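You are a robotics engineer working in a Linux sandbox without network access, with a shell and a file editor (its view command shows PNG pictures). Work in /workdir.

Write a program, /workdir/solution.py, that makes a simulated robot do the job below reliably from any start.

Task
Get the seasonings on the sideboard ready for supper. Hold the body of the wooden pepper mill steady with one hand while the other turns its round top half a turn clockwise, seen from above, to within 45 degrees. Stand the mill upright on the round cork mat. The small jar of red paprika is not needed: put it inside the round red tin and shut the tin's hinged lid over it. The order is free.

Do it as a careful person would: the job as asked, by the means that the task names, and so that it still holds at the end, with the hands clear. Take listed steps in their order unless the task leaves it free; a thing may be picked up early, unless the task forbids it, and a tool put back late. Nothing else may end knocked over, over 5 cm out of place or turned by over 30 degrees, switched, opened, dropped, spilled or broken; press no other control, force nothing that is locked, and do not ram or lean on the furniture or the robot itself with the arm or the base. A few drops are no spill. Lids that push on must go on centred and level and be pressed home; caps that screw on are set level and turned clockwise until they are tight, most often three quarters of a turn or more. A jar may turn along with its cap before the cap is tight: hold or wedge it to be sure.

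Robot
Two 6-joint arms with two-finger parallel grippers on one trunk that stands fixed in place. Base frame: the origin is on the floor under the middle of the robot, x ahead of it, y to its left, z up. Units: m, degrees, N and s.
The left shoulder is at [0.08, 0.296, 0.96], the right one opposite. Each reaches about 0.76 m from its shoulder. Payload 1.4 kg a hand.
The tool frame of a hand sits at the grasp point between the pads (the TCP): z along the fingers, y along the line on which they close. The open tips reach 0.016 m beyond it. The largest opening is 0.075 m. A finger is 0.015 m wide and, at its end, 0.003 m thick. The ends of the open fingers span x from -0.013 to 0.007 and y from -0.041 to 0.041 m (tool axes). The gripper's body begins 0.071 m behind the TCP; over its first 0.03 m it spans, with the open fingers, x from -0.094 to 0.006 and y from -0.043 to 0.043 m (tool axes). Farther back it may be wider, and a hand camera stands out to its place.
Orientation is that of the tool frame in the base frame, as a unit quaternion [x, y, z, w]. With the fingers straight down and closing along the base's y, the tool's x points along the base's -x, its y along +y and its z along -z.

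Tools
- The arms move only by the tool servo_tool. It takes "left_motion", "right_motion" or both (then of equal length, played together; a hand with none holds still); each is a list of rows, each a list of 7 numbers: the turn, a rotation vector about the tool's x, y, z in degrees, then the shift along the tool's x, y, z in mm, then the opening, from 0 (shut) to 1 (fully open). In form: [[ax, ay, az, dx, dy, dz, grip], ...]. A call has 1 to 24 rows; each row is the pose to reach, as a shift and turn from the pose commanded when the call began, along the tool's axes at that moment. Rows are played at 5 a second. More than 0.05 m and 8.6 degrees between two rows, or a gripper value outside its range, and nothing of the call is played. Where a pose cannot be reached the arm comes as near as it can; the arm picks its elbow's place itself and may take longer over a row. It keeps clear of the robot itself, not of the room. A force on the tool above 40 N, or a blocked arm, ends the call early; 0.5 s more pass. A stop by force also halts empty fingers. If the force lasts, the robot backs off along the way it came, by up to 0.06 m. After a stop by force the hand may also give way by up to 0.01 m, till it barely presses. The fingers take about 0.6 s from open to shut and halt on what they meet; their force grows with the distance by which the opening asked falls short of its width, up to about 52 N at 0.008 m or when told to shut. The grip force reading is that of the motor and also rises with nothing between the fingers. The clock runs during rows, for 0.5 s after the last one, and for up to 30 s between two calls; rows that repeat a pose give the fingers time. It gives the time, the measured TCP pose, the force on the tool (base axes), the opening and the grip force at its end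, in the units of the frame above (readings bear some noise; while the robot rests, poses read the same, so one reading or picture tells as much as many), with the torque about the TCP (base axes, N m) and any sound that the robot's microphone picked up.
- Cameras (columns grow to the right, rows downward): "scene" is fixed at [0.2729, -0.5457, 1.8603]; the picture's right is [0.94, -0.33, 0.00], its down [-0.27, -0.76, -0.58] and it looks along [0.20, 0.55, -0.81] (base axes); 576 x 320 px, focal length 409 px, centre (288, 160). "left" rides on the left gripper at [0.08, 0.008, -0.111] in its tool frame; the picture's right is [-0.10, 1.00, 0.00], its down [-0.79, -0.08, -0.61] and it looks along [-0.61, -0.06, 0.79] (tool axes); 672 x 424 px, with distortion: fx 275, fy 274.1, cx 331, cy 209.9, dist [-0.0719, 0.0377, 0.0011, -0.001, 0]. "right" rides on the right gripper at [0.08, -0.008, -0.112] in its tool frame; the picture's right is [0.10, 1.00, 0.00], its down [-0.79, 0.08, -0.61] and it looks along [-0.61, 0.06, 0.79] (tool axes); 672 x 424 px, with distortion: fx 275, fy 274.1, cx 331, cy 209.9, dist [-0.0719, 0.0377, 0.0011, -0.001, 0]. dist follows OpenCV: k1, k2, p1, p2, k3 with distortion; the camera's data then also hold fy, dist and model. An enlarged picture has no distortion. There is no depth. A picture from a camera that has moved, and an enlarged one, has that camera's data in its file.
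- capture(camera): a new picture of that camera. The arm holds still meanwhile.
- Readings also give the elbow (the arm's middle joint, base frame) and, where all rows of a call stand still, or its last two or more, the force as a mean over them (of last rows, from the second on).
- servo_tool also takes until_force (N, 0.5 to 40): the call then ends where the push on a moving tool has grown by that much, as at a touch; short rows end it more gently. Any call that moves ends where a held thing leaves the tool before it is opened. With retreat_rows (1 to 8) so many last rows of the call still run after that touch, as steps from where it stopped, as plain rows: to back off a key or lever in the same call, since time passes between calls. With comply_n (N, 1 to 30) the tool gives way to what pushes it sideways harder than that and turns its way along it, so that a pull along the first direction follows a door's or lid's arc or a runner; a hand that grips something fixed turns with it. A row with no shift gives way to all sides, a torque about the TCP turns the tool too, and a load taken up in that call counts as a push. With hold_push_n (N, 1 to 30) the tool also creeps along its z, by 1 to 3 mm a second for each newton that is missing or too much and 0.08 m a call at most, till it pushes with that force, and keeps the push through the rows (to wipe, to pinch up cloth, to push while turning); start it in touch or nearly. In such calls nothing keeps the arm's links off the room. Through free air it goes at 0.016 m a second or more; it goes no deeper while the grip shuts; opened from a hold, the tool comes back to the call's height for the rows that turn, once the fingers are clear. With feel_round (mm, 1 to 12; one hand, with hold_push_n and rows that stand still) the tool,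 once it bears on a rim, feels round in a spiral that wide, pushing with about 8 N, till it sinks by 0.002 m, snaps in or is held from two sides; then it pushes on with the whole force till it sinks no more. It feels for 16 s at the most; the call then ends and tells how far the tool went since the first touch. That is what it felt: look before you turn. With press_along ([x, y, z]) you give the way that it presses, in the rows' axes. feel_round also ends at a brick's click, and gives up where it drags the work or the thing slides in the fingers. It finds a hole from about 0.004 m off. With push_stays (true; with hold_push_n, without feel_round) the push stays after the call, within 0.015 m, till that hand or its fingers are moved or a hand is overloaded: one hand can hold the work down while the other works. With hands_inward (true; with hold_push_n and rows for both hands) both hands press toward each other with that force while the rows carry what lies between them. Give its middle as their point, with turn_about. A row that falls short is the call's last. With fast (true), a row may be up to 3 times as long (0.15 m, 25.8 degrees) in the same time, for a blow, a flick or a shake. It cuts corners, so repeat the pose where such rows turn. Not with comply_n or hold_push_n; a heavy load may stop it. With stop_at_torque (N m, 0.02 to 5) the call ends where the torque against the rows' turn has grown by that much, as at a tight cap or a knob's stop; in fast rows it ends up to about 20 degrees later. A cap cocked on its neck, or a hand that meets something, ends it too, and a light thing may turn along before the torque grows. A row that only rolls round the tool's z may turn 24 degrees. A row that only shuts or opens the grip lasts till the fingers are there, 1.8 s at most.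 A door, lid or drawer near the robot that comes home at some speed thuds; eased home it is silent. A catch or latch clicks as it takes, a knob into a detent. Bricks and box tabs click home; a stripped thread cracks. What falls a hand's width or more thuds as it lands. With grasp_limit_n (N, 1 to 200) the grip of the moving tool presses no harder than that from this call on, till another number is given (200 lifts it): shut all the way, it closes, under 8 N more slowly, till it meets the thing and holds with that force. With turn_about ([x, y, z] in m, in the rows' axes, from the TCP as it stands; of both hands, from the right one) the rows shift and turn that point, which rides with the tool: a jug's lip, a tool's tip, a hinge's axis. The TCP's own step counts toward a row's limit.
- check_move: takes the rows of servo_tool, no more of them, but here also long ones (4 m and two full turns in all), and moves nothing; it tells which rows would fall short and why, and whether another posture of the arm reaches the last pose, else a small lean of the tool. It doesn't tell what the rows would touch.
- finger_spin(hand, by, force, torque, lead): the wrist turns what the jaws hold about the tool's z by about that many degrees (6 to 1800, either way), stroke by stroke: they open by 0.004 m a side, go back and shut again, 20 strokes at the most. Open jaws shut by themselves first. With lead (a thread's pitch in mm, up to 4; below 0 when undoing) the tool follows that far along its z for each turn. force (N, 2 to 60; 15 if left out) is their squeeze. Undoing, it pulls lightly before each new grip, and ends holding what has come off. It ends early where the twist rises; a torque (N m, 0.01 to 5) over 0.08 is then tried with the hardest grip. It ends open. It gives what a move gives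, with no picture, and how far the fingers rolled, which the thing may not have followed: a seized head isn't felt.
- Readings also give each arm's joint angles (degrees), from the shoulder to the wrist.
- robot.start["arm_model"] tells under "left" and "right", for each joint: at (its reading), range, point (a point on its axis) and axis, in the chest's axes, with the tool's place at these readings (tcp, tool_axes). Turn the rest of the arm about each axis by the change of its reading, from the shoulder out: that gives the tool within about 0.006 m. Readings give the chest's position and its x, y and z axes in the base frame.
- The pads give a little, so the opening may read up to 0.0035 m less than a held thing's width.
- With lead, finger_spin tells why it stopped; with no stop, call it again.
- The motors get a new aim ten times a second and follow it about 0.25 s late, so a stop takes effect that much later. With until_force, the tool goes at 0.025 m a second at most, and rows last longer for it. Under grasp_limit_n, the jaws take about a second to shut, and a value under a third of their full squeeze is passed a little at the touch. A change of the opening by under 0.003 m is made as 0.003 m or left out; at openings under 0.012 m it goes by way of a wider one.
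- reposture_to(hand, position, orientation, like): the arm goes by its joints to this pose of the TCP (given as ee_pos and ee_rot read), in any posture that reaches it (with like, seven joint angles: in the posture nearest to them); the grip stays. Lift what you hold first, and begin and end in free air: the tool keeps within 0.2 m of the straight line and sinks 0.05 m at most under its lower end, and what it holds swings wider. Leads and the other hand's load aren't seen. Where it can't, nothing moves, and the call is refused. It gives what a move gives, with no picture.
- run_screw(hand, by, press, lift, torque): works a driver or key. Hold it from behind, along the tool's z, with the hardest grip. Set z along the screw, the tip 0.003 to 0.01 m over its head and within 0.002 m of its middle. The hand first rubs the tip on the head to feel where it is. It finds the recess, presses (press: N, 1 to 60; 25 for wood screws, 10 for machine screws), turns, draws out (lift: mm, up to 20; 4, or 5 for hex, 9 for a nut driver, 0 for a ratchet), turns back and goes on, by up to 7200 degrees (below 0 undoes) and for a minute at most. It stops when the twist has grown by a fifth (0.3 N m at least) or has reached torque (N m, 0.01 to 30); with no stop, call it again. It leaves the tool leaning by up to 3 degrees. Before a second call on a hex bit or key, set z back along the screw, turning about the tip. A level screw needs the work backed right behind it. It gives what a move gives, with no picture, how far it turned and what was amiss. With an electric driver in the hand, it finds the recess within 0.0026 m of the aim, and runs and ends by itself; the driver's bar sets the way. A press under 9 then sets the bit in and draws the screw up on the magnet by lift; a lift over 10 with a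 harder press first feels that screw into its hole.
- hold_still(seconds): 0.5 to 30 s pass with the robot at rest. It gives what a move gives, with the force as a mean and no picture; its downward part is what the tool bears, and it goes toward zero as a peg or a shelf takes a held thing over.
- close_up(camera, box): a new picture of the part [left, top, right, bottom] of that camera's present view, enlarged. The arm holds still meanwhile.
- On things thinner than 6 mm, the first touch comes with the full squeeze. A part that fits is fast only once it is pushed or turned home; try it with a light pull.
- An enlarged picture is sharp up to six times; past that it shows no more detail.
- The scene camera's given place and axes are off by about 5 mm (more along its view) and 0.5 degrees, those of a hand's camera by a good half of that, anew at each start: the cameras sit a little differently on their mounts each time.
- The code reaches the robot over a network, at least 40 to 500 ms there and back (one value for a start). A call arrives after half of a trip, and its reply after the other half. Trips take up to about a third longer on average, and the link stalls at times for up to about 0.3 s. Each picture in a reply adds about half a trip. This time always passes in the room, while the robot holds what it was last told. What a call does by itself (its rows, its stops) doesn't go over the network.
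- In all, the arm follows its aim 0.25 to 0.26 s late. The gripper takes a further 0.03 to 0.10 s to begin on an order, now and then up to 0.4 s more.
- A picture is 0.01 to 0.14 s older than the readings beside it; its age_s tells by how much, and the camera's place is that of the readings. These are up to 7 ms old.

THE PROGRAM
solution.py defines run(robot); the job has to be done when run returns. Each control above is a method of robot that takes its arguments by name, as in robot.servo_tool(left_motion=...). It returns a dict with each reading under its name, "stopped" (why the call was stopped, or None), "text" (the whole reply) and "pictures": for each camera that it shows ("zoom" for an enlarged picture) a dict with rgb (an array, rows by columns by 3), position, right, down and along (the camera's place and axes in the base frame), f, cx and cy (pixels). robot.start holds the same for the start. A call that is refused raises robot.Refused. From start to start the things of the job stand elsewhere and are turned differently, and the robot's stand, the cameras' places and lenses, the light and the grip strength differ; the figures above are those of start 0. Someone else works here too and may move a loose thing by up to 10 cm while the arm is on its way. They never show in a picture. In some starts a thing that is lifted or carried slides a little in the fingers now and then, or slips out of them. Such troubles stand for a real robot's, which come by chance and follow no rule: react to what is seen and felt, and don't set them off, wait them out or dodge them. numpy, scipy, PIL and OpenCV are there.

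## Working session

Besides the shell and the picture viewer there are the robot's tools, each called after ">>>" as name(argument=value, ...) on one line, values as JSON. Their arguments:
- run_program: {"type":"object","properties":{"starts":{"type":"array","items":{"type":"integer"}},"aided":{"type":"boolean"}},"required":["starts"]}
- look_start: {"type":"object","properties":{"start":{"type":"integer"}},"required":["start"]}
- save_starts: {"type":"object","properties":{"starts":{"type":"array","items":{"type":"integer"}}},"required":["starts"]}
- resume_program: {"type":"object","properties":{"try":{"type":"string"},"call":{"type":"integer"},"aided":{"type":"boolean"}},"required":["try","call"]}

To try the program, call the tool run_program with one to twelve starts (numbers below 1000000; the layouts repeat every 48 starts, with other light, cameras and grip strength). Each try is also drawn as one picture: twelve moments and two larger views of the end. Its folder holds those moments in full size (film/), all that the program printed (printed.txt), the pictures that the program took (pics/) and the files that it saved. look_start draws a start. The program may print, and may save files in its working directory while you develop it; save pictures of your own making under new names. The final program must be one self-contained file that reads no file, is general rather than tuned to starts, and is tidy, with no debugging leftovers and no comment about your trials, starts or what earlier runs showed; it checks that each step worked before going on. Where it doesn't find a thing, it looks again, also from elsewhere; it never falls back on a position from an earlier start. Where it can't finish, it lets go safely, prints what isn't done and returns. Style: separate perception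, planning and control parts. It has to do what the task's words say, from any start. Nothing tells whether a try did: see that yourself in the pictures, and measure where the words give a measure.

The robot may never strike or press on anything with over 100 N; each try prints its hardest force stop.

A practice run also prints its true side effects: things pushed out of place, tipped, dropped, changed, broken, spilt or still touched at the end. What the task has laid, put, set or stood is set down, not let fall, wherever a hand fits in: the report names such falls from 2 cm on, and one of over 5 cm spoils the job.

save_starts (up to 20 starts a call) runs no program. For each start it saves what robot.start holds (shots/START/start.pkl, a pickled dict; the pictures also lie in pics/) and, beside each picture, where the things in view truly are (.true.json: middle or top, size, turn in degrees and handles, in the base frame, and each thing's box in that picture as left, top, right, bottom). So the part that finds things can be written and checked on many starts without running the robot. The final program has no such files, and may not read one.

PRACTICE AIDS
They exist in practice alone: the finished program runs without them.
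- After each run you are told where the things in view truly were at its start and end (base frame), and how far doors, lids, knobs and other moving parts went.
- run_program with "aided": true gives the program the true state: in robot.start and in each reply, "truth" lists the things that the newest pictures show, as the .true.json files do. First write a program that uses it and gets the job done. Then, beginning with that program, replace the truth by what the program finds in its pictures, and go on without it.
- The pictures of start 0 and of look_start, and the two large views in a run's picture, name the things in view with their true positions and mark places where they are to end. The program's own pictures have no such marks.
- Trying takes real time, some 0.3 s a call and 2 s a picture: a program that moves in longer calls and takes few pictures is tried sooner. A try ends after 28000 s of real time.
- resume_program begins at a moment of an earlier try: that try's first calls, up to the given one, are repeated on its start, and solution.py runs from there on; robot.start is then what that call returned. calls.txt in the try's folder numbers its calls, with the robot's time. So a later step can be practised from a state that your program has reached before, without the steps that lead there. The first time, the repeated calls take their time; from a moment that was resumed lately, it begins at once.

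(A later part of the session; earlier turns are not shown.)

>>> run_program(starts=[98,99,101,103,107,108,115,129])

```text
start 98: the program ran to its end; ended at 338 s after 158 calls; force stops 0; side effects: none; picture: runs/019_start98/film.png
truly, at the start (base frame, m): pepper mill middle [0.539, 0.122, 0.963], turned -43.0 degrees; pepper mill top middle [0.539, 0.122, 1.013], turned to -0.0 degrees (shut 0.0, open 360.0); cork trivet middle [0.576, 0.27, 0.937], turned 89.0 degrees; paprika jar middle [0.557, -0.018, 0.967], turned -93.0 degrees; empty biscuits caddy middle [0.547, -0.168, 0.98], turned 11.0 degrees; empty biscuits caddy lid middle [0.528, -0.073, 1.101], turned to 105.0 degrees (shut 0.0, open 105.0); flared glass vase middle [0.75, -0.14, 1.03], turned -90.0 degrees
truly, at the end (base frame, m): pepper mill middle [0.573, 0.269, 0.977], turned -43.0 degrees; pepper mill top middle [0.573, 0.269, 1.027], turned to 176.5 degrees (shut 0.0, open 360.0); cork trivet middle [0.576, 0.27, 0.937], turned 89.0 degrees; empty biscuits caddy middle [0.547, -0.168, 0.98], turned 11.0 degrees; empty biscuits caddy lid middle [0.547, -0.169, 1.036], turned to -0.0 degrees (shut 0.0, open 105.0); wine cooler dial middle [0.515, 0.457, 0.812], turned to 70.0 degrees (shut 0.0, open 140.0); radio volume dial middle [0.765, 0.502, 1.045], turned to 0.0 degrees (shut 0.0, open 140.0); flared glass vase middle [0.75, -0.14, 1.03], turned -90.0 degrees
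truly, parts that move: pepper mill top turns from 0 (shut) to 360 (open) degrees: -0 at the start, -0.1 to 176.5 on the way, 176.5 at the end; empty biscuits caddy lid turns from 0 (shut) to 105 (open) degrees: 105 at the start, -0 to 105 on the way, -0 at the end; radio volume dial turns from 0 (shut) to 140 (open) degrees: 0 at the start, 0 to 0 on the way, 0 at the end; wine cooler dial turns from 0 (shut) to 140 (open) degrees: 70 at the start, 70 to 70 on the way, 70 at the end
Done.

start 99: the program ran to its end; ended at 288 s after 162 calls; force stops 0; side effects: none; picture: runs/019_start99/film.png
truly, at the start (base frame, m): pepper mill middle [0.672, -0.042, 0.963], turned -103.0 degrees; pepper mill top middle [0.672, -0.042, 1.013], turned to -0.0 degrees (shut 0.0, open 360.0); cork trivet middle [0.578, 0.389, 0.937], turned 135.0 degrees; paprika jar middle [0.554, -0.045, 0.967], turned 36.0 degrees; empty biscuits caddy middle [0.549, -0.272, 0.98], turned -152.0 degrees; empty biscuits caddy lid middle [0.594, -0.358, 1.101], turned to 105.0 degrees (shut 0.0, open 105.0); radio volume dial middle [0.765, 0.452, 1.045], turned to 0.0 degrees (shut 0.0, open 140.0)
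truly, at the end (base frame, m): pepper mill middle [0.577, 0.388, 0.977], turned -102.0 degrees; pepper mill top middle [0.577, 0.388, 1.027], turned to 174.3 degrees (shut 0.0, open 360.0); cork trivet middle [0.578, 0.389, 0.937], turned 135.0 degrees; empty biscuits caddy middle [0.591, -0.326, 0.98], turned -156.0 degrees; empty biscuits caddy lid middle [0.591, -0.325, 1.036], turned to -0.0 degrees (shut 0.0, open 105.0); wine cooler dial middle [0.515, 0.407, 0.812], turned to 70.0 degrees (shut 0.0, open 140.0); flared glass vase middle [0.75, -0.19, 1.03], turned -90.0 degrees; radio volume dial middle [0.765, 0.452, 1.045], turned to 0.0 degrees (shut 0.0, open 140.0)
truly, parts that move: pepper mill top turns from 0 (shut) to 360 (open) degrees: -0 at the start, -0 to 174.3 on the way, 174.3 at the end; empty biscuits caddy lid turns from 0 (shut) to 105 (open) degrees: 105 at the start, -0 to 105 on the way, -0 at the end; radio volume dial turns from 0 (shut) to 140 (open) degrees: 0 at the start, 0 to 0 on the way, 0 at the end; wine cooler dial turns from 0 (shut) to 140 (open) degrees: 70 at the start, 70 to 70 on the way, 70 at the end
Done.

start 101: the program ran to its end; ended at 313 s after 158 calls; force stops 0; side effects: none; picture: runs/019_start101/film.png
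truly, at the start (base frame, m): pepper mill middle [0.526, 0.155, 0.963], turned 111.0 degrees; pepper mill top middle [0.526, 0.155, 1.013], turned to -0.0 degrees (shut 0.0, open 360.0); cork trivet middle [0.473, 0.405, 0.937], turned 61.0 degrees; paprika jar middle [0.579, -0.019, 0.967], turned 18.0 degrees; empty biscuits caddy middle [0.444, -0.241, 0.98], turned 90.0 degrees; empty biscuits caddy lid middle [0.347, -0.241, 1.101], turned to 105.0 degrees (shut 0.0, open 105.0); wine cooler dial middle [0.415, 0.457, 0.812], turned to 70.0 degrees (shut 0.0, open 140.0); wire bottle carrier middle [0.72, 0.175, 1.104], turned -90.0 degrees; flared glass vase middle [0.65, -0.14, 1.03], turned -90.0 degrees
truly, at the end (base frame, m): pepper mill middle [0.471, 0.404, 0.977], turned 112.0 degrees; pepper mill top middle [0.471, 0.404, 1.027], turned to 177.0 degrees (shut 0.0, open 360.0); cork trivet middle [0.473, 0.405, 0.937], turned 61.0 degrees; empty biscuits caddy middle [0.444, -0.241, 0.98], turned 90.0 degrees; empty biscuits caddy lid middle [0.445, -0.241, 1.036], turned to -0.0 degrees (shut 0.0, open 105.0); wine cooler dial middle [0.415, 0.457, 0.812], turned to 70.0 degrees (shut 0.0, open 140.0); radio volume dial middle [0.665, 0.502, 1.045], turned to 0.0 degrees (shut 0.0, open 140.0); flared glass vase middle [0.65, -0.14, 1.03], turned -90.0 degrees
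truly, parts that move: pepper mill top turns from 0 (shut) to 360 (open) degrees: -0 at the start, -0 to 177 on the way, 177 at the end; empty biscuits caddy lid turns from 0 (shut) to 105 (open) degrees: 105 at the start, -0 to 105 on the way, -0 at the end; wine cooler dial turns from 0 (shut) to 140 (open) degrees: 70 at the start, 70 to 70 on the way, 70 at the end; radio volume dial turns from 0 (shut) to 140 (open) degrees: 0 at the start, 0 to 0 on the way, 0 at the end
Done.

start 103: the program ran to its end; ended at 302 s after 162 calls; force stops 0; side effects: none; picture: runs/019_start103/film.png
truly, at the start (base frame, m): pepper mill middle [0.621, 0.121, 0.963], turned -44.0 degrees; pepper mill top middle [0.621, 0.121, 1.013], turned to -0.0 degrees (shut 0.0, open 360.0); cork trivet middle [0.635, 0.483, 0.937], turned 14.0 degrees; paprika jar middle [0.685, -0.063, 0.967], turned 17.0 degrees; empty biscuits caddy middle [0.594, -0.235, 0.98], turned 109.0 degrees; empty biscuits caddy lid middle [0.502, -0.267, 1.101], turned to 105.0 degrees (shut 0.0, open 105.0); wine cooler dial middle [0.565, 0.507, 0.812], turned to 70.0 degrees (shut 0.0, open 140.0)
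truly, at the end (base frame, m): pepper mill middle [0.637, 0.481, 0.977], turned -45.0 degrees; pepper mill top middle [0.637, 0.481, 1.027], turned to 169.2 degrees (shut 0.0, open 360.0); cork trivet middle [0.635, 0.483, 0.937], turned 14.0 degrees; empty biscuits caddy middle [0.593, -0.235, 0.98], turned 110.0 degrees; empty biscuits caddy lid middle [0.594, -0.235, 1.036], turned to -0.0 degrees (shut 0.0, open 105.0); wine cooler dial middle [0.565, 0.507, 0.812], turned to 70.0 degrees (shut 0.0, open 140.0); bunch of twigs middle [0.818, 0.219, 1.172], turned -89.0 degrees
truly, parts that move: pepper mill top turns from 0 (shut) to 360 (open) degrees: -0 at the start, -2.4 to 169.2 on the way, 169.2 at the end; empty biscuits caddy lid turns from 0 (shut) to 105 (open) degrees: 105 at the start, -0 to 105 on the way, -0 at the end; wine cooler dial turns from 0 (shut) to 140 (open) degrees: 70 at the start, 70 to 70 on the way, 70 at the end; radio volume dial turns from 0 (shut) to 140 (open) degrees: 0 at the start, 0 to 0 on the way, 0 at the end
Done.

start 107: the program ran to its end; ended at 416 s after 99 calls; force stops 0; side effects: none; picture: runs/019_start107/film.png
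truly, at the start (base frame, m): pepper mill middle [0.708, 0.08, 0.963], turned 170.0 degrees; pepper mill top middle [0.708, 0.08, 1.013], turned to 0.0 degrees (shut 0.0, open 360.0); cork trivet middle [0.615, 0.454, 0.937], turned -14.0 degrees; paprika jar middle [0.63, -0.103, 0.967], turned 60.0 degrees; empty biscuits caddy middle [0.633, -0.228, 0.98], turned 94.0 degrees; empty biscuits caddy lid middle [0.536, -0.236, 1.101], turned to 105.0 degrees (shut 0.0, open 105.0); wine cooler dial middle [0.565, 0.507, 0.812], turned to 70.0 degrees (shut 0.0, open 140.0)
truly, at the end (base frame, m): pepper mill middle [0.798, 0.048, 0.963], turned 168.0 degrees; pepper mill top middle [0.798, 0.048, 1.013], turned to 0.0 degrees (shut 0.0, open 360.0); cork trivet middle [0.615, 0.454, 0.937], turned -14.0 degrees; empty biscuits caddy middle [0.633, -0.231, 0.98], turned 93.0 degrees; empty biscuits caddy lid middle [0.634, -0.231, 1.036], turned to -0.0 degrees (shut 0.0, open 105.0); wine cooler dial middle [0.565, 0.507, 0.812], turned to 70.0 degrees (shut 0.0, open 140.0); bunch of twigs middle [0.818, 0.219, 1.172], turned -89.0 degrees
truly, parts that move: pepper mill top turns from 0 (shut) to 360 (open) degrees: 0 at the start, 0 to 0 on the way, 0 at the end; empty biscuits caddy lid turns from 0 (shut) to 105 (open) degrees: 105 at the start, -0 to 105 on the way, -0 at the end; wine cooler dial turns from 0 (shut) to 140 (open) degrees: 70 at the start, 70 to 70 on the way, 70 at the end
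stow_jar: there is too little room to carry the jar
turn_top: there is too little room to carry the mill
stow_jar: the right hand has no clear way
turn_top: the mill is not where it was
turn_top: there is too little room to carry the mill
turn_top: there is too little room to carry the mill
turn_top: there is too little room to carry the mill
stand_mill: there is too little room to carry the mill
stand_mill: there is too little room to carry the mill
stand_mill: there is too little room to carry the mill
stand_mill: there is too little room to carry the mill
stand_mill: there is too little room to carry the mill
Not done: turn top, stand mill

start 108: the program ran to its end; ended at 411 s after 175 calls; force stops 0; side effects: none; picture: runs/019_start108/film.png
truly, at the start (base frame, m): pepper mill middle [0.601, 0.208, 0.963], turned 152.0 degrees; pepper mill top middle [0.601, 0.208, 1.013], turned to 0.0 degrees (shut 0.0, open 360.0); cork trivet middle [0.571, 0.36, 0.937], turned 88.0 degrees; paprika jar middle [0.658, 0.104, 0.967], turned -177.0 degrees; empty biscuits caddy middle [0.541, -0.148, 0.98], turned 92.0 degrees; empty biscuits caddy lid middle [0.444, -0.151, 1.101], turned to 105.0 degrees (shut 0.0, open 105.0); wine cooler dial middle [0.515, 0.557, 0.812], turned to 70.0 degrees (shut 0.0, open 140.0)
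truly, at the end (base frame, m): pepper mill middle [0.569, 0.358, 0.977], turned 154.0 degrees; pepper mill top middle [0.569, 0.358, 1.027], turned to 174.3 degrees (shut 0.0, open 360.0); cork trivet middle [0.571, 0.36, 0.937], turned 88.0 degrees; empty biscuits caddy middle [0.54, -0.148, 0.98], turned 91.0 degrees; empty biscuits caddy lid middle [0.541, -0.148, 1.036], turned to -0.0 degrees (shut 0.0, open 105.0); wine cooler dial middle [0.515, 0.557, 0.812], turned to 70.0 degrees (shut 0.0, open 140.0); bunch of twigs middle [0.768, 0.269, 1.172], turned -89.0 degrees
truly, parts that move: pepper mill top turns from 0 (shut) to 360 (open) degrees: 0 at the start, 0 to 174.3 on the way, 174.3 at the end; empty biscuits caddy lid turns from 0 (shut) to 105 (open) degrees: 105 at the start, -0 to 105 on the way, -0 at the end; wine cooler dial turns from 0 (shut) to 140 (open) degrees: 70 at the start, 70 to 70 on the way, 70 at the end; radio volume dial turns from 0 (shut) to 140 (open) degrees: 0 at the start, 0 to 0 on the way, 0 at the end
Done.

start 115: the program ran to its end; ended at 457 s after 192 calls; force stops 0; side effects: none; picture: runs/019_start115/film.png
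truly, at the start (base frame, m): pepper mill middle [0.675, 0.133, 0.963], turned -164.0 degrees; pepper mill top middle [0.675, 0.133, 1.013], turned to -0.0 degrees (shut 0.0, open 360.0); cork trivet middle [0.568, 0.427, 0.937], turned 97.0 degrees; paprika jar middle [0.654, 0.054, 0.967], turned 115.0 degrees; empty biscuits caddy middle [0.549, -0.105, 0.98], turned 84.0 degrees; empty biscuits caddy lid middle [0.452, -0.096, 1.101], turned to 105.0 degrees (shut 0.0, open 105.0); wine cooler dial middle [0.515, 0.507, 0.812], turned to 70.0 degrees (shut 0.0, open 140.0); flared glass vase middle [0.75, -0.09, 1.03], turned -90.0 degrees
truly, at the end (base frame, m): pepper mill middle [0.567, 0.425, 0.977], turned -155.0 degrees; pepper mill top middle [0.567, 0.425, 1.027], turned to 175.4 degrees (shut 0.0, open 360.0); cork trivet middle [0.568, 0.427, 0.937], turned 97.0 degrees; empty biscuits caddy middle [0.549, -0.105, 0.98], turned 84.0 degrees; empty biscuits caddy lid middle [0.549, -0.105, 1.036], turned to -0.0 degrees (shut 0.0, open 105.0); wine cooler dial middle [0.515, 0.507, 0.812], turned to 70.0 degrees (shut 0.0, open 140.0); bunch of twigs middle [0.768, 0.219, 1.172], turned -89.0 degrees; radio volume dial middle [0.765, 0.552, 1.045], turned to 0.0 degrees (shut 0.0, open 140.0)
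truly, parts that move: pepper mill top turns from 0 (shut) to 360 (open) degrees: -0 at the start, -0.1 to 175.4 on the way, 175.4 at the end; empty biscuits caddy lid turns from 0 (shut) to 105 (open) degrees: 105 at the start, -0 to 105 on the way, -0 at the end; wine cooler dial turns from 0 (shut) to 140 (open) degrees: 70 at the start, 70 to 70 on the way, 70 at the end; radio volume dial turns from 0 (shut) to 140 (open) degrees: 0 at the start, 0 to 0 on the way, 0 at the end
turn_top: the mill is not where it was
Done.

start 129: the program ran to its end; ended at 367 s after 69 calls; force stops 0; side effects: none; picture: runs/019_start129/film.png
truly, at the start (base frame, m): pepper mill middle [0.709, 0.039, 0.963], turned -76.0 degrees; pepper mill top middle [0.709, 0.039, 1.013], turned to 0.0 degrees (shut 0.0, open 360.0); cork trivet middle [0.639, 0.285, 0.937], turned -157.0 degrees; paprika jar middle [0.629, 0.042, 0.967], turned 48.0 degrees; empty biscuits caddy middle [0.606, -0.15, 0.98], turned 166.0 degrees; empty biscuits caddy lid middle [0.583, -0.244, 1.101], turned to 105.0 degrees (shut 0.0, open 105.0); wine cooler dial middle [0.565, 0.507, 0.812], turned to 70.0 degrees (shut 0.0, open 140.0)
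truly, at the end (base frame, m): pepper mill middle [0.709, 0.039, 0.963], turned -76.0 degrees; pepper mill top middle [0.709, 0.039, 1.013], turned to 0.0 degrees (shut 0.0, open 360.0); cork trivet middle [0.639, 0.285, 0.937], turned -157.0 degrees; empty biscuits caddy middle [0.606, -0.15, 0.98], turned 166.0 degrees; empty biscuits caddy lid middle [0.606, -0.149, 1.036], turned to -0.0 degrees (shut 0.0, open 105.0); wine cooler dial middle [0.565, 0.507, 0.812], turned to 70.0 degrees (shut 0.0, open 140.0); bunch of twigs middle [0.818, 0.219, 1.172], turned -89.0 degrees
truly, parts that move: pepper mill top turns from 0 (shut) to 360 (open) degrees: 0 at the start, 0 to 0 on the way, 0 at the end; empty biscuits caddy lid turns from 0 (shut) to 105 (open) degrees: 105 at the start, -0 to 105 on the way, -0 at the end; wine cooler dial turns from 0 (shut) to 140 (open) degrees: 70 at the start, 70 to 70 on the way, 70 at the end
turn_top: there is too little room to carry the mill
turn_top: there is too little room to carry the mill
turn_top: there is too little room to carry the mill
turn_top: there is too little room to carry the mill
turn_top: there is too little room to carry the mill
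stand_mill: there is too little room to carry the mill
stand_mill: there is too little room to carry the mill
stand_mill: there is too little room to carry the mill
stand_mill: there is too little room to carry the mill
stand_mill: there is too little room to carry the mill
Not done: turn top, stand mill
```

```bash
cd /workdir; cat > dev/lg.sh <<'E'
#!/bin/bash
# compact log: run, from-pattern, to-pattern
f=/workdir/runs/$1/log.txt
sed -n "${2:-1},${3:-\$}p" $f | sed -E 's/ sway \[[^]]*\]//; s/\[array.*//; s/ +/ /g; s/\[ /[/g; s/, /,/g; s/,-?0\)/)/g' | cut -c1-${W:-170}
E
chmod +x dev/lg.sh; dev/lg.sh 019_start129 '/== shut_lid/' | head -24; echo; dev/lg.sh 019_start107 '/== survey/' | grep -v '^ t[0-9]' | head -60; for r in runs/019_*; do echo $r $(grep -c "not\|stopped" $r/log.txt) $(grep -o "'heard': '[a-z ,]*'" $r/log.txt | tr '\n' ' ') $(grep -o "tilt [0-9]*" $r/log.txt | cut -c6- | tr '\n' ' ') $(grep -o 'wood [0-9]*' $r/log.txt); done
```

```text
== shut_lid None turned 0 
 see 15 left ['mill'] tin*(605,-149) mat*(635,288) mill*(707,41) lid*1 | chi0 mill 0.88/1.0 lid 0.52/0.8 tin 0.84/0.6 mat 0.94/1.0
 plan_turning left margin -38.5 1.3s {'foot': [707.0,41.0,930.0],'angles': [-70.0,15.0,35.0,12.0]}
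 plan_turning right margin -23.5 1.1s {'foot': [707.0,41.0,930.0],'angles': [1.0,15.0,-49.0,7.0]}
 plan_turning left margin 8.3 1.2s {'foot': [572.0,111.0,930.0],'angles': [-56.0,0.0,64.0,16.0]}
 plan_turning right margin 9.9 1.2s {'foot': [587.0,98.0,930.0],'angles': [32.0,0.0,-22.0,47.0]}
 see 16 left ['mill'] tin*(605,-149) mat*(635,288) mill*(707,41) lid*1 | chi0 mill 0.88/1.0 lid 0.52/0.8 tin 0.85/0.6 mat 0.94/1.0
 plan_carry left margin 0.9 1.1s {'pick': [707,41,972,-21,25,0],'put': [587,98,972,-21,25,0]}
 plan_carry right margin -20.0 0.8s {'pick': [707,41,972,27,20,0],'put': [587,98,972,27,20,0]}
 plan_carry left margin 20.0 1.2s {'pick': [588,55,972,-24,31,0],'put': [587,98,972,-24,31,0]}
 plan_carry left margin 0.9 1.1s {'pick': [707,41,972,-21,25,0],'put': [588,55,972,-20,25,0]}
 plan_carry right margin -20.0 0.9s {'pick': [707,41,972,27,20,0],'put': [588,55,972,27,20,0]}
 plan_carry left margin 20.0 1.3s {'pick': [587,105,972,-19,38,0],'put': [587,98,972,-19,38,0]}
 plan_carry left margin 0.9 1.7s {'pick': [707,41,972,-21,25,0],'put': [587,105,972,-21,25,0]}
 plan_carry right margin -20.0 1.2s {'pick': [707,41,972,27,20,0],'put': [587,105,972,27,20,0]}
 plan_carry left margin 20.0 1.6s {'pick': [628,15,972,-26,28,0],'put': [587,98,972,-25,28,0]}
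 plan_carry left margin 0.9 1.1s {'pick': [707,41,972,-21,25,0],'put': [628,15,972,-21,25,0]}
 plan_carry right margin -20.0 0.9s {'pick': [707,41,972,27,20,0],'put': [628,15,972,11,20,0]}
 plan_carry left margin 20.0 1.5s {'pick': [647,66,972,-21,33,0],'put': [587,98,972,-21,33,0]}
 plan_carry left margin 0.9 1.4s {'pick': [707,41,972,-21,25,0],'put': [647,66,972,-14,25,0]}
 plan_carry right margin -20.0 1.1s {'pick': [707,41,972,27,20,0],'put': [647,66,972,9,20,0]}
== turn_top Trouble('there is too little room to carry the mill') turned 0 
== clear_hands None turned 0 
 see 17 left ['mill'] tin*(605,-149) mat*(635,288) mill*(707,41) lid*1 | chi0 mill 0.88/1.0 lid 0.50/0.8 tin 0.86/0.6 mat 0.95/1.0

== survey None turned 0 
 see 5 left ['jar'] tin*(635,-231) mat*(616,454) mill*(710,79) jar*(632,-106) lid*105 | chi0 mill 0.90/1.0 jar 0.79/1.0 lid 0.83/1.0 tin 0.93/0.7 mat 1.00/0.5
 plan_carry right margin 4.9 2.5s {'pick': [632,-106,990,-5,39,0],'put': [642,-221,999,54,39,0]}
 plan_carry right margin 3.6 3.3s {'pick': [590,-30,990,31,30,0],'put': [644,-213,999,63,30,0]}
 plan_carry right margin 5.9 3.3s {'pick': [590,20,990,41,39,0],'put': [640,-225,1000,50,41,0]}
 plan_carry right margin 5.3 2.5s {'pick': [630,-70,990,15,37,0],'put': [642,-222,1000,53,39,0]}
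 plan_carry right margin 4.4 2.4s {'pick': [590,180,990,43,21,0],'put': [644,-213,1002,62,31,0]}
== stow_jar Trouble('there is too little room to carry the jar') turned 0 
== clear_hands None turned 0 
 see 6 left ['mill'] tin*(635,-231) mat*(616,454) mill*(710,79) jar*(632,-106) lid*105 | chi1 mill 0.89/1.0 jar 0.77/1.0 lid 0.75/1.0 tin 0.92/0.7 mat 1.00/0.5
 plan_turning left margin -38.5 2.0s {'foot': [710.0,79.0,930.0],'angles': [-68.0,15.0,48.0,7.0]}
 plan_turning right margin -23.5 2.2s {'foot': [710.0,79.0,930.0],'angles': [8.0,15.0,-46.0,9.0]}
 plan_turning left margin 10.2 1.4s {'foot': [575.0,78.0,930.0],'angles': [-55.0,0.0,68.0,21.0]}
 plan_turning right margin 9.9 1.3s {'foot': [602.0,173.0,930.0],'angles': [37.0,0.0,-16.0,47.0]}
 see 7 left ['mill'] tin*(635,-231) mat*(616,454) mill*(710,79) jar*(632,-106) lid*105 | chi0 mill 0.86/1.0 jar 0.79/1.0 lid 0.77/1.0 tin 0.93/0.7 mat 1.00/0.5
 plan_carry left margin 2.7 1.5s {'pick': [710,79,972,-19,26,0],'put': [575,78,972,-19,26,0]}
 plan_carry right margin -21.6 1.2s {'pick': [710,79,972,30,20,0],'put': [575,78,972,30,20,0]}
 plan_carry left margin 20.0 1.5s {'pick': [590,40,972,-26,28,0],'put': [576,77,974,-26,24,0]}
 plan_carry left margin 2.7 1.3s {'pick': [710,79,972,-19,26,0],'put': [590,40,972,-19,26,0]}
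 plan_carry right margin -21.6 1.1s {'pick': [710,79,972,30,20,0],'put': [590,40,972,30,20,0]}
 plan_carry left margin 20.0 1.4s {'pick': [590,90,972,-21,29,0],'put': [576,77,974,-21,25,0]}
 plan_carry left margin 2.7 1.2s {'pick': [710,79,972,-19,26,0],'put': [590,90,972,-19,26,0]}
 plan_carry right margin -21.6 1.0s {'pick': [710,79,972,30,20,0],'put': [590,90,972,30,20,0]}
 plan_carry left margin 20.0 1.4s {'pick': [590,140,972,-17,38,0],'put': [576,78,974,-17,34,0]}
 plan_carry left margin 2.7 1.3s {'pick': [710,79,972,-19,26,0],'put': [590,140,972,-18,26,0]}
 plan_carry right margin -21.6 1.0s {'pick': [710,79,972,30,20,0],'put': [590,140,972,30,20,0]}
 plan_carry left margin 20.0 1.4s {'pick': [590,190,972,-12,35,0],'put': [576,78,974,-12,31,0]}
 plan_carry left margin 2.7 1.3s {'pick': [710,79,972,-19,26,0],'put': [590,190,972,-18,26,0]}
 plan_carry right margin -21.6 1.0s {'pick': [710,79,972,30,20,0],'put': [590,190,972,37,20,0]}
== turn_top Trouble('there is too little room to carry the mill') turned 0 
== clear_hands None turned 0 
 see 8 left ['jar'] tin*(635,-231) mat*(616,454) mill*(710,79) jar*(632,-106) lid*105 | chi0 mill 0.90/1.0 jar 0.78/1.0 lid 0.74/1.0 tin 0.93/0.7 mat 1.00/0.5
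 plan_carry right margin 4.8 2.0s {'pick': [632,-106,990,-3,40,0],'put': [640,-222,999,52,40,0]}
 plan_carry right margin 5.7 2.0s {'pick': [590,-30,990,27,41,0],'put': [640,-225,999,50,41,0]}
 plan_carry right margin 5.0 2.2s {'pick': [590,20,990,31,40,0],'put': [642,-222,999,53,39,0]}
 plan_carry right margin 5.7 2.3s {'pick': [630,-70,990,16,41,0],'put': [640,-225,999,50,42,0]}
 plan_carry right margin 3.7 2.0s {'pick': [590,180,990,42,20,0],'put': [644,-213,1002,63,30,0]}
 plan_path right margin 8.3 1.6s {}
 see 9 right ['jar'] tin*(632,-232) mat(615,454) mill*(709,78) jar*(630,-107) lid105 | chi4 lid 0.75/0.2 jar 0.96/1.0 tin 0.87/0.8 mill 0.91/1.0
 see 10 right ['jar'] tin*(632,-232) mat(615,454) mill*(709,77) jar*(630,-107) lid105 | chi1 lid 0.98/0.2 jar 0.98/1.0 tin 0.88/0.5 mill 0.87/1.0
 see 11 right tin*(632,-232) mat(615,454) mill*(709,78) jar*(629,-107,5) lid105 | chi2 jar 0.99/0.7 tin 0.73/0.4 mill 0.84/1.0 tilt 1
 plan_put right margin 6.1 1.2s {'put': [638,-226,999,49,42,0]}
 plan_path right margin -10.2 2.3s {}
== stow_jar Trouble('the right hand has no clear way') turned 0 
 see 12 right tin*(632,-232) mat(615,454) mill*(708,78) jar*(629,-107,5) lid105 | chi0 jar 1.00/0.7 tin 0.73/0.4 mill 0.83/1.0 tilt 1
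 plan_put right margin 20.0 0.4s {'put': [590,-30,989,6,40,0]}
 plan_path right margin 16.4 1.3s {}
 see 13 right tin*(631,-232) mat(615,454) mill*(708,78) jar*(590,-35,11) lid105 | chi4 jar 0.99/0.7 tin 0.97/0.5 mill 0.93/0.8 tilt 0
 plan_put right margin 20.0 0.7s {'put': [591,-30,989,6,39,0]}
 plan_path right margin 30.0 2.0s {}
== clear_hands None turned 0 
 see 14 left ['mill'] tin*(631,-232) mat*(615,454) mill*(708,78) jar*(592,-32) lid*105 | chi1 mill 0.92/1.0 jar 0.82/1.0 lid 0.74/1.0 tin 0.96/0.8 mat 0.99/0.5
 plan_turning left margin -38.5 2.0s {'foot': [708.0,78.0,930.0],'angles': [-69.0,15.0,53.0,5.0]}
 plan_turning right margin -22.1 1.3s {'foot': [708.0,78.0,930.0],'angles': [0.0,15.0,-50.0,6.0]}
 plan_turning left margin 10.5 1.4s {'foot': [575.0,67.0,930.0],'angles': [-55.0,0.0,68.0,22.0]}
 plan_turning right margin 9.9 2.3s {'foot': [602.0,177.0,930.0],'angles': [36.0,0.0,-18.0,47.0]}
 see 15 left ['mill'] tin*(631,-232) mat*(615,454) mill*(708,78) jar*(592,-32) lid*105 | chi0 mill 0.92/1.0 jar 0.87/1.0 lid 0.74/1.0 tin 0.91/0.8 mat 1.00/0.5
 plan_carry left margin 3.1 1.5s {'pick': [708,78,972,-19,26,0],'put': [575,67,972,-19,26,0]}
 plan_carry right margin -17.7 1.3s {'pick': [708,78,972,30,20,0],'put': [575,67,972,26,20,0]}
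 plan_carry left margin 20.0 1.7s {'pick': [590,120,972,-19,42,0],'put': [576,67,974,-18,38,0]}
runs/019_start101 0 'heard': 'thud' 2 1 2 1 2 1 2 2 wood 1343
runs/019_start103 0 'heard': 'thud' 1 1 2 2 2 1 0 1 wood 1329
runs/019_start107 1 'heard': 'thud' 1 1 0 0 1 19 wood 486
runs/019_start108 0 'heard': 'thud' 2 2 1 0 15 0 3 1 1 wood 435
runs/019_start115 1 'heard': 'thud' 2 1 2 1 3 2 3 2 1 2 wood 926
runs/019_start129 0 'heard': 'thud' 1 2 5 wood 1160
runs/019_start98 0 'heard': 'thud' 3 8 2 4 1 2 wood 1058
runs/019_start99 0 'heard': 'thud' 2 1 2 1 2 14 1 1 2 2 2 2 2 wood 1158
```

View /workdir/runs/019_start107/film.png

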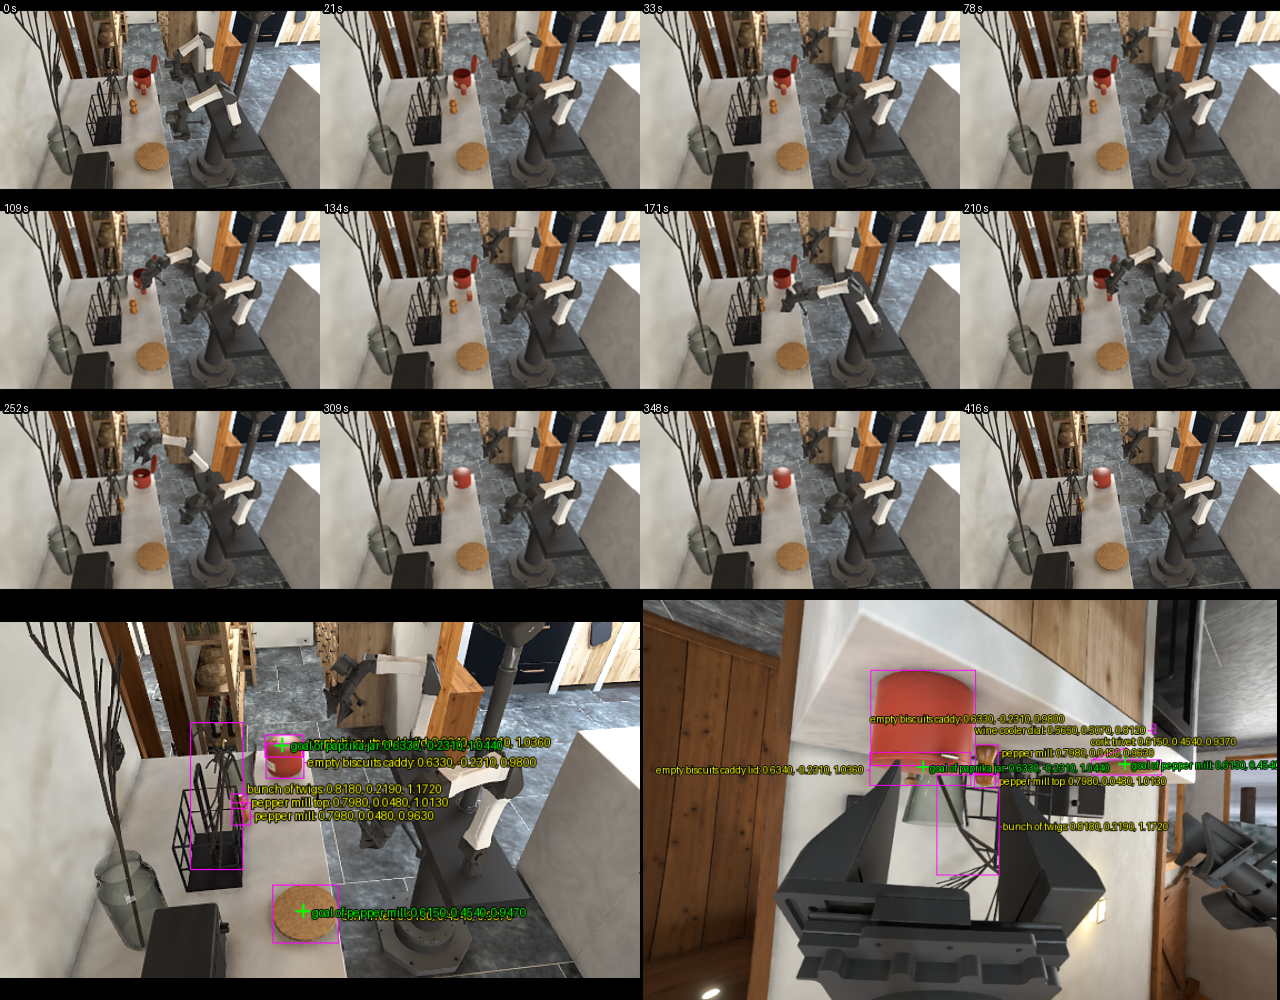

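```bash
cd /workdir; wc -l src/*.py dev/*.py; cat dev/build.sh; cat src/00_head.py src/05_things.py
```

```text
    92 src/00_head.py
   151 src/05_things.py
   585 src/10_perception.py
   432 src/20_planning.py
   104 src/30_control.py
   372 src/40_task.py
    12 dev/cam.py
    28 dev/common.py
     8 dev/ed.py
    91 dev/fit0.py
    18 dev/g1.py
     7 dev/g2.py
     7 dev/g3.py
    47 dev/g4.py
    24 dev/g5.py
    30 dev/g6.py
    18 dev/geo.py
    66 dev/hooks.py
    33 dev/lib0.py
     9 dev/mont.py
    17 dev/ov.py
    15 dev/ov2.py
    16 dev/p1.py
    20 dev/p2.py
    27 dev/p3.py
    15 dev/p4.py
     7 dev/p5.py
    16 dev/p6.py
    12 dev/p7.py
    44 dev/p8.py
    22 dev/prof.py
    11 dev/sheet.py
  1736 dev/sol.py
    39 dev/study1.py
    14 dev/study2.py
     9 dev/study3.py
    13 dev/study4.py
    10 dev/t1.py
    12 dev/tab.py
     9 dev/tab2.py
  4198 total
#!/bin/bash
cd /workdir; cat src/*.py > dev/sol.py
if [ "$1" = final ]; then cp dev/sol.py solution.py; else cat dev/sol.py dev/hooks.py > solution.py; fi
python -c "import solution"
"""Seasonings for supper: paprika into the tin, lid shut, mill top turned, mill onto the mat.

The file has five parts: the things of the job, perception, planning, control and the job itself.
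Lengths are in metres and angles in radians; poses are 4 x 4 matrices in the base frame.
"""
import copy
from collections import Counter
from dataclasses import dataclass, replace

import cv2
import numpy as np
from scipy.spatial.distance import cdist
from scipy.spatial.transform import Rotation

DEG = np.pi / 180
UP = np.array([0.0, 0.0, 1.0])


def pose(position, rotation=np.eye(3)):
    """Pose matrices from positions and rotation matrices, broadcast against each other."""
    position, rotation = np.asarray(position, float), np.asarray(rotation, float)
    out = np.zeros(np.broadcast_shapes(position.shape[:-1], rotation.shape[:-2]) + (4, 4))
    out[..., :3, :3], out[..., :3, 3], out[..., 3, 3] = rotation, position, 1.0
    return out


def inverse(frame):
    back = np.swapaxes(frame[..., :3, :3], -1, -2)
    return pose(-np.einsum("...ij,...j->...i", back, frame[..., :3, 3]), back)


def apply(frame, points):
    """Points (n x 3) carried by one pose or by a stack of poses."""
    return np.asarray(points) @ np.swapaxes(frame[..., :3, :3], -1, -2) + frame[..., None, :3, 3]


def spin(axis, angle):
    """Rotation matrices about the x (0), y (1) or z (2) axis."""
    angle = np.asarray(angle, float)
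    out = np.zeros(angle.shape + (3, 3))
    i, j = (axis + 1) % 3, (axis + 2) % 3
    out[..., axis, axis] = 1.0
    out[..., i, i] = out[..., j, j] = np.cos(angle)
    out[..., j, i], out[..., i, j] = np.sin(angle), -np.sin(angle)
    return out


def turn(vector):
    return Rotation.from_rotvec(vector).as_matrix()


def turn_vector(rotation):
    return Rotation.from_matrix(rotation).as_rotvec()


def nudge(steps):
    """Poses from rows of six: a shift and a rotation vector."""
    return pose(steps[..., :3], turn(steps[..., 3:].reshape(-1, 3)).reshape(steps.shape[:-1] + (3, 3)))


def twist(frame):
    return np.concatenate([frame[..., :3, 3], turn_vector(frame[..., :3, :3])], -1)


def heading(azimuth):
    """Level unit vectors at these azimuths."""
    return np.stack([np.cos(azimuth), np.sin(azimuth), np.zeros_like(azimuth)], -1)


def shifted(frame, shift):
    return pose(frame[..., :3, 3] + shift, frame[..., :3, :3])


def unit(vectors):
    return vectors / np.maximum(np.linalg.norm(vectors, axis=-1, keepdims=True), 1e-12)


def search(judge, low, high, first=600, rounds=14, brood=120, seeds=()):
    """Evolutionary search in a box. judge maps rows of parameters to (scores, margins)."""
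    rng = np.random.default_rng(0)
    low, high = np.asarray(low, float), np.asarray(high, float)
    trials = np.vstack([*seeds, rng.uniform(low, high, (first, len(low)))])
    scores, rooms = np.hstack([judge(part) for part in np.array_split(trials, len(trials) // brood + 1)])
    for step in range(rounds):
        best = np.argsort(-scores)[:brood // (4 + step) + 2]
        spread = (high - low) * 0.2 * 0.82 ** step * (rng.random((brood, len(low))) < 0.6)
        young = np.clip(trials[rng.choice(best, brood)] + spread * rng.normal(size=spread.shape), low, high)
        trials, (scores, rooms) = np.vstack([trials[best], young]), (
            np.r_[old[best], new] for old, new in zip((scores, rooms), judge(young)))
    return trials[scores.argmax()], rooms[scores.argmax()]


# ======================================================================================
# The things of the job and the robot's build
# ======================================================================================

TOP, APRON = 0.93, 0.07  # height of the sideboard's top, and its thickness

# Outlines of the round things as (radius, height), from the middle of the foot to the middle of the top.
OUTLINES = {name: np.array(points) / 1000 for name, points in {
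    "mill": [(0, 0), (25.5, 0), (28.5, 4), (28.8, 12), (28, 18), (23.4, 29), (19.7, 40), (19.9, 46), (21.5, 54),
             (25, 66), (19.8, 67), (25.5, 80), (22.2, 92.5), (18.5, 96.5), (11, 99.5), (5.2, 100.5), (5, 106),
             (0, 106)],
    "jar": [(0, 0), (18.8, 0), (20.6, 3), (20.6, 57), (18.5, 60), (19.8, 60.5), (19.8, 74), (18, 75), (0, 75)],
    "mat": [(0, 0), (89, 0), (90, 2), (90, 12), (88, 14), (0, 14)],
    "tin": [(0, 0), (67, 0), (70, 3), (70, 100), (0, 100)],
    "lid": [(0, 0), (70.8, 0), (70.8, 7), (40, 10.5), (0, 12)],
}.items()}
RADIUS = {name: outline[:, 0].max() for name, outline in OUTLINES.items()}
HEIGHT = {name: outline[:, 1].max() for name, outline in OUTLINES.items()}
GRIP_HEIGHT = {"mill": 0.042, "jar": 0.060}  # where they are grasped to be carried
JAR_CAP = 0.060  # height at which the jar's wooden cap begins
MILL_HEAD = 0.081  # height at which the mill's top is widest
TIN_WALL, TIN_FLOOR = 0.003, 0.009
HINGE = np.array([0.073, 0.0, 0.101])  # in the tin's frame, whose x points at the hinge
KNOB = np.array([-0.031, 0.0, 0.023])  # in the lid's frame
LID_OPEN = 105 * DEG


def lid_frame(tin, angle):
    """Pose of the middle of the lid's underside at these opening angles."""
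    return tin @ pose(HINGE, spin(1, angle)) @ pose([-HINGE[0], 0.0, 0.0])


@dataclass
class Edge:
    """The front edge of the sideboard's top."""

    front: float  # its distance from the robot's middle
    facing: float  # azimuth from it towards the back

    def depth(self, points):
        return (points * heading(self.facing)).sum(-1) - self.front

    def points(self, along, depth=0.0):
        """Points of the top's plane, so far to the left and so far behind the edge."""
        along, ahead = (np.asarray(each)[..., None] for each in (along, self.front + depth))
        return ahead * heading(self.facing) + along * heading(self.facing + np.pi / 2) + TOP * UP


WIDEST = 0.075  # opening of the jaws
LEVEL_TOOL = np.array([[0.0, 0.0, 1.0], [0.0, 1.0, 0.0], [-1.0, 0.0, 0.0]])  # fingers ahead, camera below


def tool_pose(stance):
    """Tool poses from stances: x, y, z, then the fingers' azimuth, their dip and the roll about them."""
    stance = np.asarray(stance, float)
    return pose(stance[..., :3],
                spin(2, stance[..., 3]) @ spin(1, stance[..., 4]) @ spin(0, stance[..., 5]) @ LEVEL_TOOL)


def stance_of(frame):
    axes = frame[..., :3, :3] @ LEVEL_TOOL.T
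    dip = np.arcsin(np.clip(-axes[..., 2, 0], -1, 1))
    upright = dip > 80 * DEG  # azimuth and roll are one and the same here, so the roll is taken as none
    azimuth = np.where(upright, np.arctan2(-axes[..., 0, 1], axes[..., 1, 1]),
                       np.arctan2(axes[..., 1, 0], axes[..., 0, 0]))
    rest = spin(2, -azimuth) @ axes
    angles = [azimuth, np.arctan2(-rest[..., 2, 0], rest[..., 0, 0]), np.arctan2(-rest[..., 1, 2], rest[..., 1, 1])]
    return np.concatenate([frame[..., :3, 3], np.stack(angles, -1)], -1)


def _finger_balls():
    """Balls (x, y, z, radius) that fill the triangular finger on the +y side of shut jaws."""
    balls = []
    for z, back in [(13, -5), (6, -13), (-2, -21), (-11, -29), (-21, -38), (-32, -47), (-43, -58), (-54, -74),
                    (-64, -92)]:
        radius, front = min(1.8 + 0.125 * (16 - z), 11), 7.5 - z / 30
        count = int(np.clip(np.ceil((front - back) / (3 * radius)), 2, 4))
        balls += [(x, radius, z, radius) for x in np.linspace(front - radius, back + radius, count)]
    return np.array(balls) / 1000


class Arm:
    """Kinematics and bulk of one arm. Joints: yaw, shoulder, elbow, wrist dip, wrist yaw, roll."""

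    SHOULDER, UPPER, FORE, WRIST, TOOL = 0.02, 0.264, np.array([0.245, 0, 0.06]), 0.074, np.array([0.1663, 0, -0.044])
    LOW = np.array([-140, -88, 14, -88, -88, -118]) * DEG
    HIGH = np.array([140, 118, 175, 88, 88, 118]) * DEG
    FINGER = _finger_balls()
    # Convex groups of balls: the link that carries them (6 is the tool), then x, y, z and radius in mm.
    BULK = [(link, np.array(balls) / 1000) for link, balls in [
        (6, [(x, y, -84, 17) for x in (-9, -44, -79) for y in (-28, 0, 28)]),
        (6, [(-44, 0, z, 31) for z in (-110, -135, -160, -180)]),
        (6, [(x, 0, -122, 8) for x in (0, 15, 30, 45, 60)] + [(82, 0, -119, 18)]),
        (3, [(74, 0, 62, 38), (40, 0, 45, 30), (0, 0, 0, 42)]),
        (2, [(x, 0, 60, 32) for x in (50, 95, 140, 185, 225)]),
        (1, [(0, 0, z, 42) for z in (66, 132, 198, 264)])]]
    CAMERA_GROUP = 4  # the place of the camera's stalk among the groups, after the two fingers

    def __init__(self, name, start):
        self.name, self.side = name, 1 if name == "left" else -1
        points = np.array(start["arm_model"][name]["point"]) + start["chest position"]
        self.base = np.array([points[0, 0], points[0, 1], points[1, 2]])
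        self.offsets = np.zeros(6)  # true minus read joint angles, as far as they are known

    def read_joints(self, reply):
        yaw, shoulder, _, elbow, dip, swing, roll = np.array(reply[self.name + "_joint angles"]) * DEG
        return np.array([-self.side * yaw, shoulder, elbow, dip, self.side * (swing - np.pi / 2), -self.side * roll])

    def links(self, joints):
        """Poses of the six links and of the tool."""
        joints = np.moveaxis(np.asarray(joints), -1, 0)
        frames = [pose(self.base, spin(2, joints[0]))]
        for shift, axis, angle in [([self.SHOULDER, 0, 0], 1, joints[1]), (self.UPPER * UP, 1, joints[2] - np.pi / 2),
                                   (self.FORE, 1, joints[3]), ([self.WRIST, 0, 0], 2, joints[4]),
                                   (np.zeros(3), 0, joints[5])]:
            frames.append(frames[-1] @ pose(shift, spin(axis, angle)))
        return frames + [frames[-1] @ pose(self.TOOL, LEVEL_TOOL)]

    def tool(self, joints):
        return self.links(joints)[-1]

    def solve(self, tool):
        """Joint angles for tool poses, and the slack: about how far the tool is from the limits of its reach."""
        axes = tool[..., :3, :3] @ LEVEL_TOOL.T
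        wrist = tool[..., :3, 3] - axes @ self.TOOL - self.base
        yaw = np.arctan2(wrist[..., 1], wrist[..., 0])
        axes = spin(2, -yaw) @ axes
        dip = np.arctan2(-axes[..., 2, 0], axes[..., 0, 0])
        out = np.hypot(wrist[..., 0], wrist[..., 1]) - self.SHOULDER - self.WRIST * np.cos(dip)
        up = wrist[..., 2] + self.WRIST * np.sin(dip)
        span, fore, kink = np.hypot(out, up), np.linalg.norm(self.FORE), np.arctan2(self.FORE[2], self.FORE[0])
        bend = np.arccos(np.clip((span ** 2 - self.UPPER ** 2 - fore ** 2) / (2 * self.UPPER * fore), -1, 1))
        shoulder = np.arctan2(out, up) - np.arctan2(fore * np.sin(bend), self.UPPER + fore * np.cos(bend))
        joints = np.stack([yaw, shoulder, bend + kink, dip - shoulder - bend - kink + np.pi / 2,
                           np.arcsin(np.clip(axes[..., 1, 0], -1, 1)), np.arctan2(-axes[..., 1, 2], axes[..., 1, 1])], -1)
        room = np.minimum(joints - self.offsets - self.LOW, self.HIGH - joints + self.offsets).min(-1)
        return joints, np.minimum(self.UPPER + fore - span, 0.15 * room + np.where(bend > 0.1, 0, 1))

    def groups(self, joints, opening):
        """The arm's bulk as convex groups of balls (centres, radii); the two fingers come first."""
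        links = self.links(joints)
        aside = links[6][..., None, :3, 1] * np.asarray(opening)[..., None, None] / 2
        fingers = [(apply(links[6], self.FINGER[:, :3] * [1, side, 1]) + side * aside, self.FINGER[:, 3])
                   for side in (1, -1)]
        return fingers + [(apply(links[link], balls[:, :3]), balls[:, 3]) for link, balls in self.BULK]

    def balls(self, joints, opening):
        centres, radii = zip(*self.groups(joints, opening))
        return np.concatenate(centres, -2), np.concatenate(radii)
```

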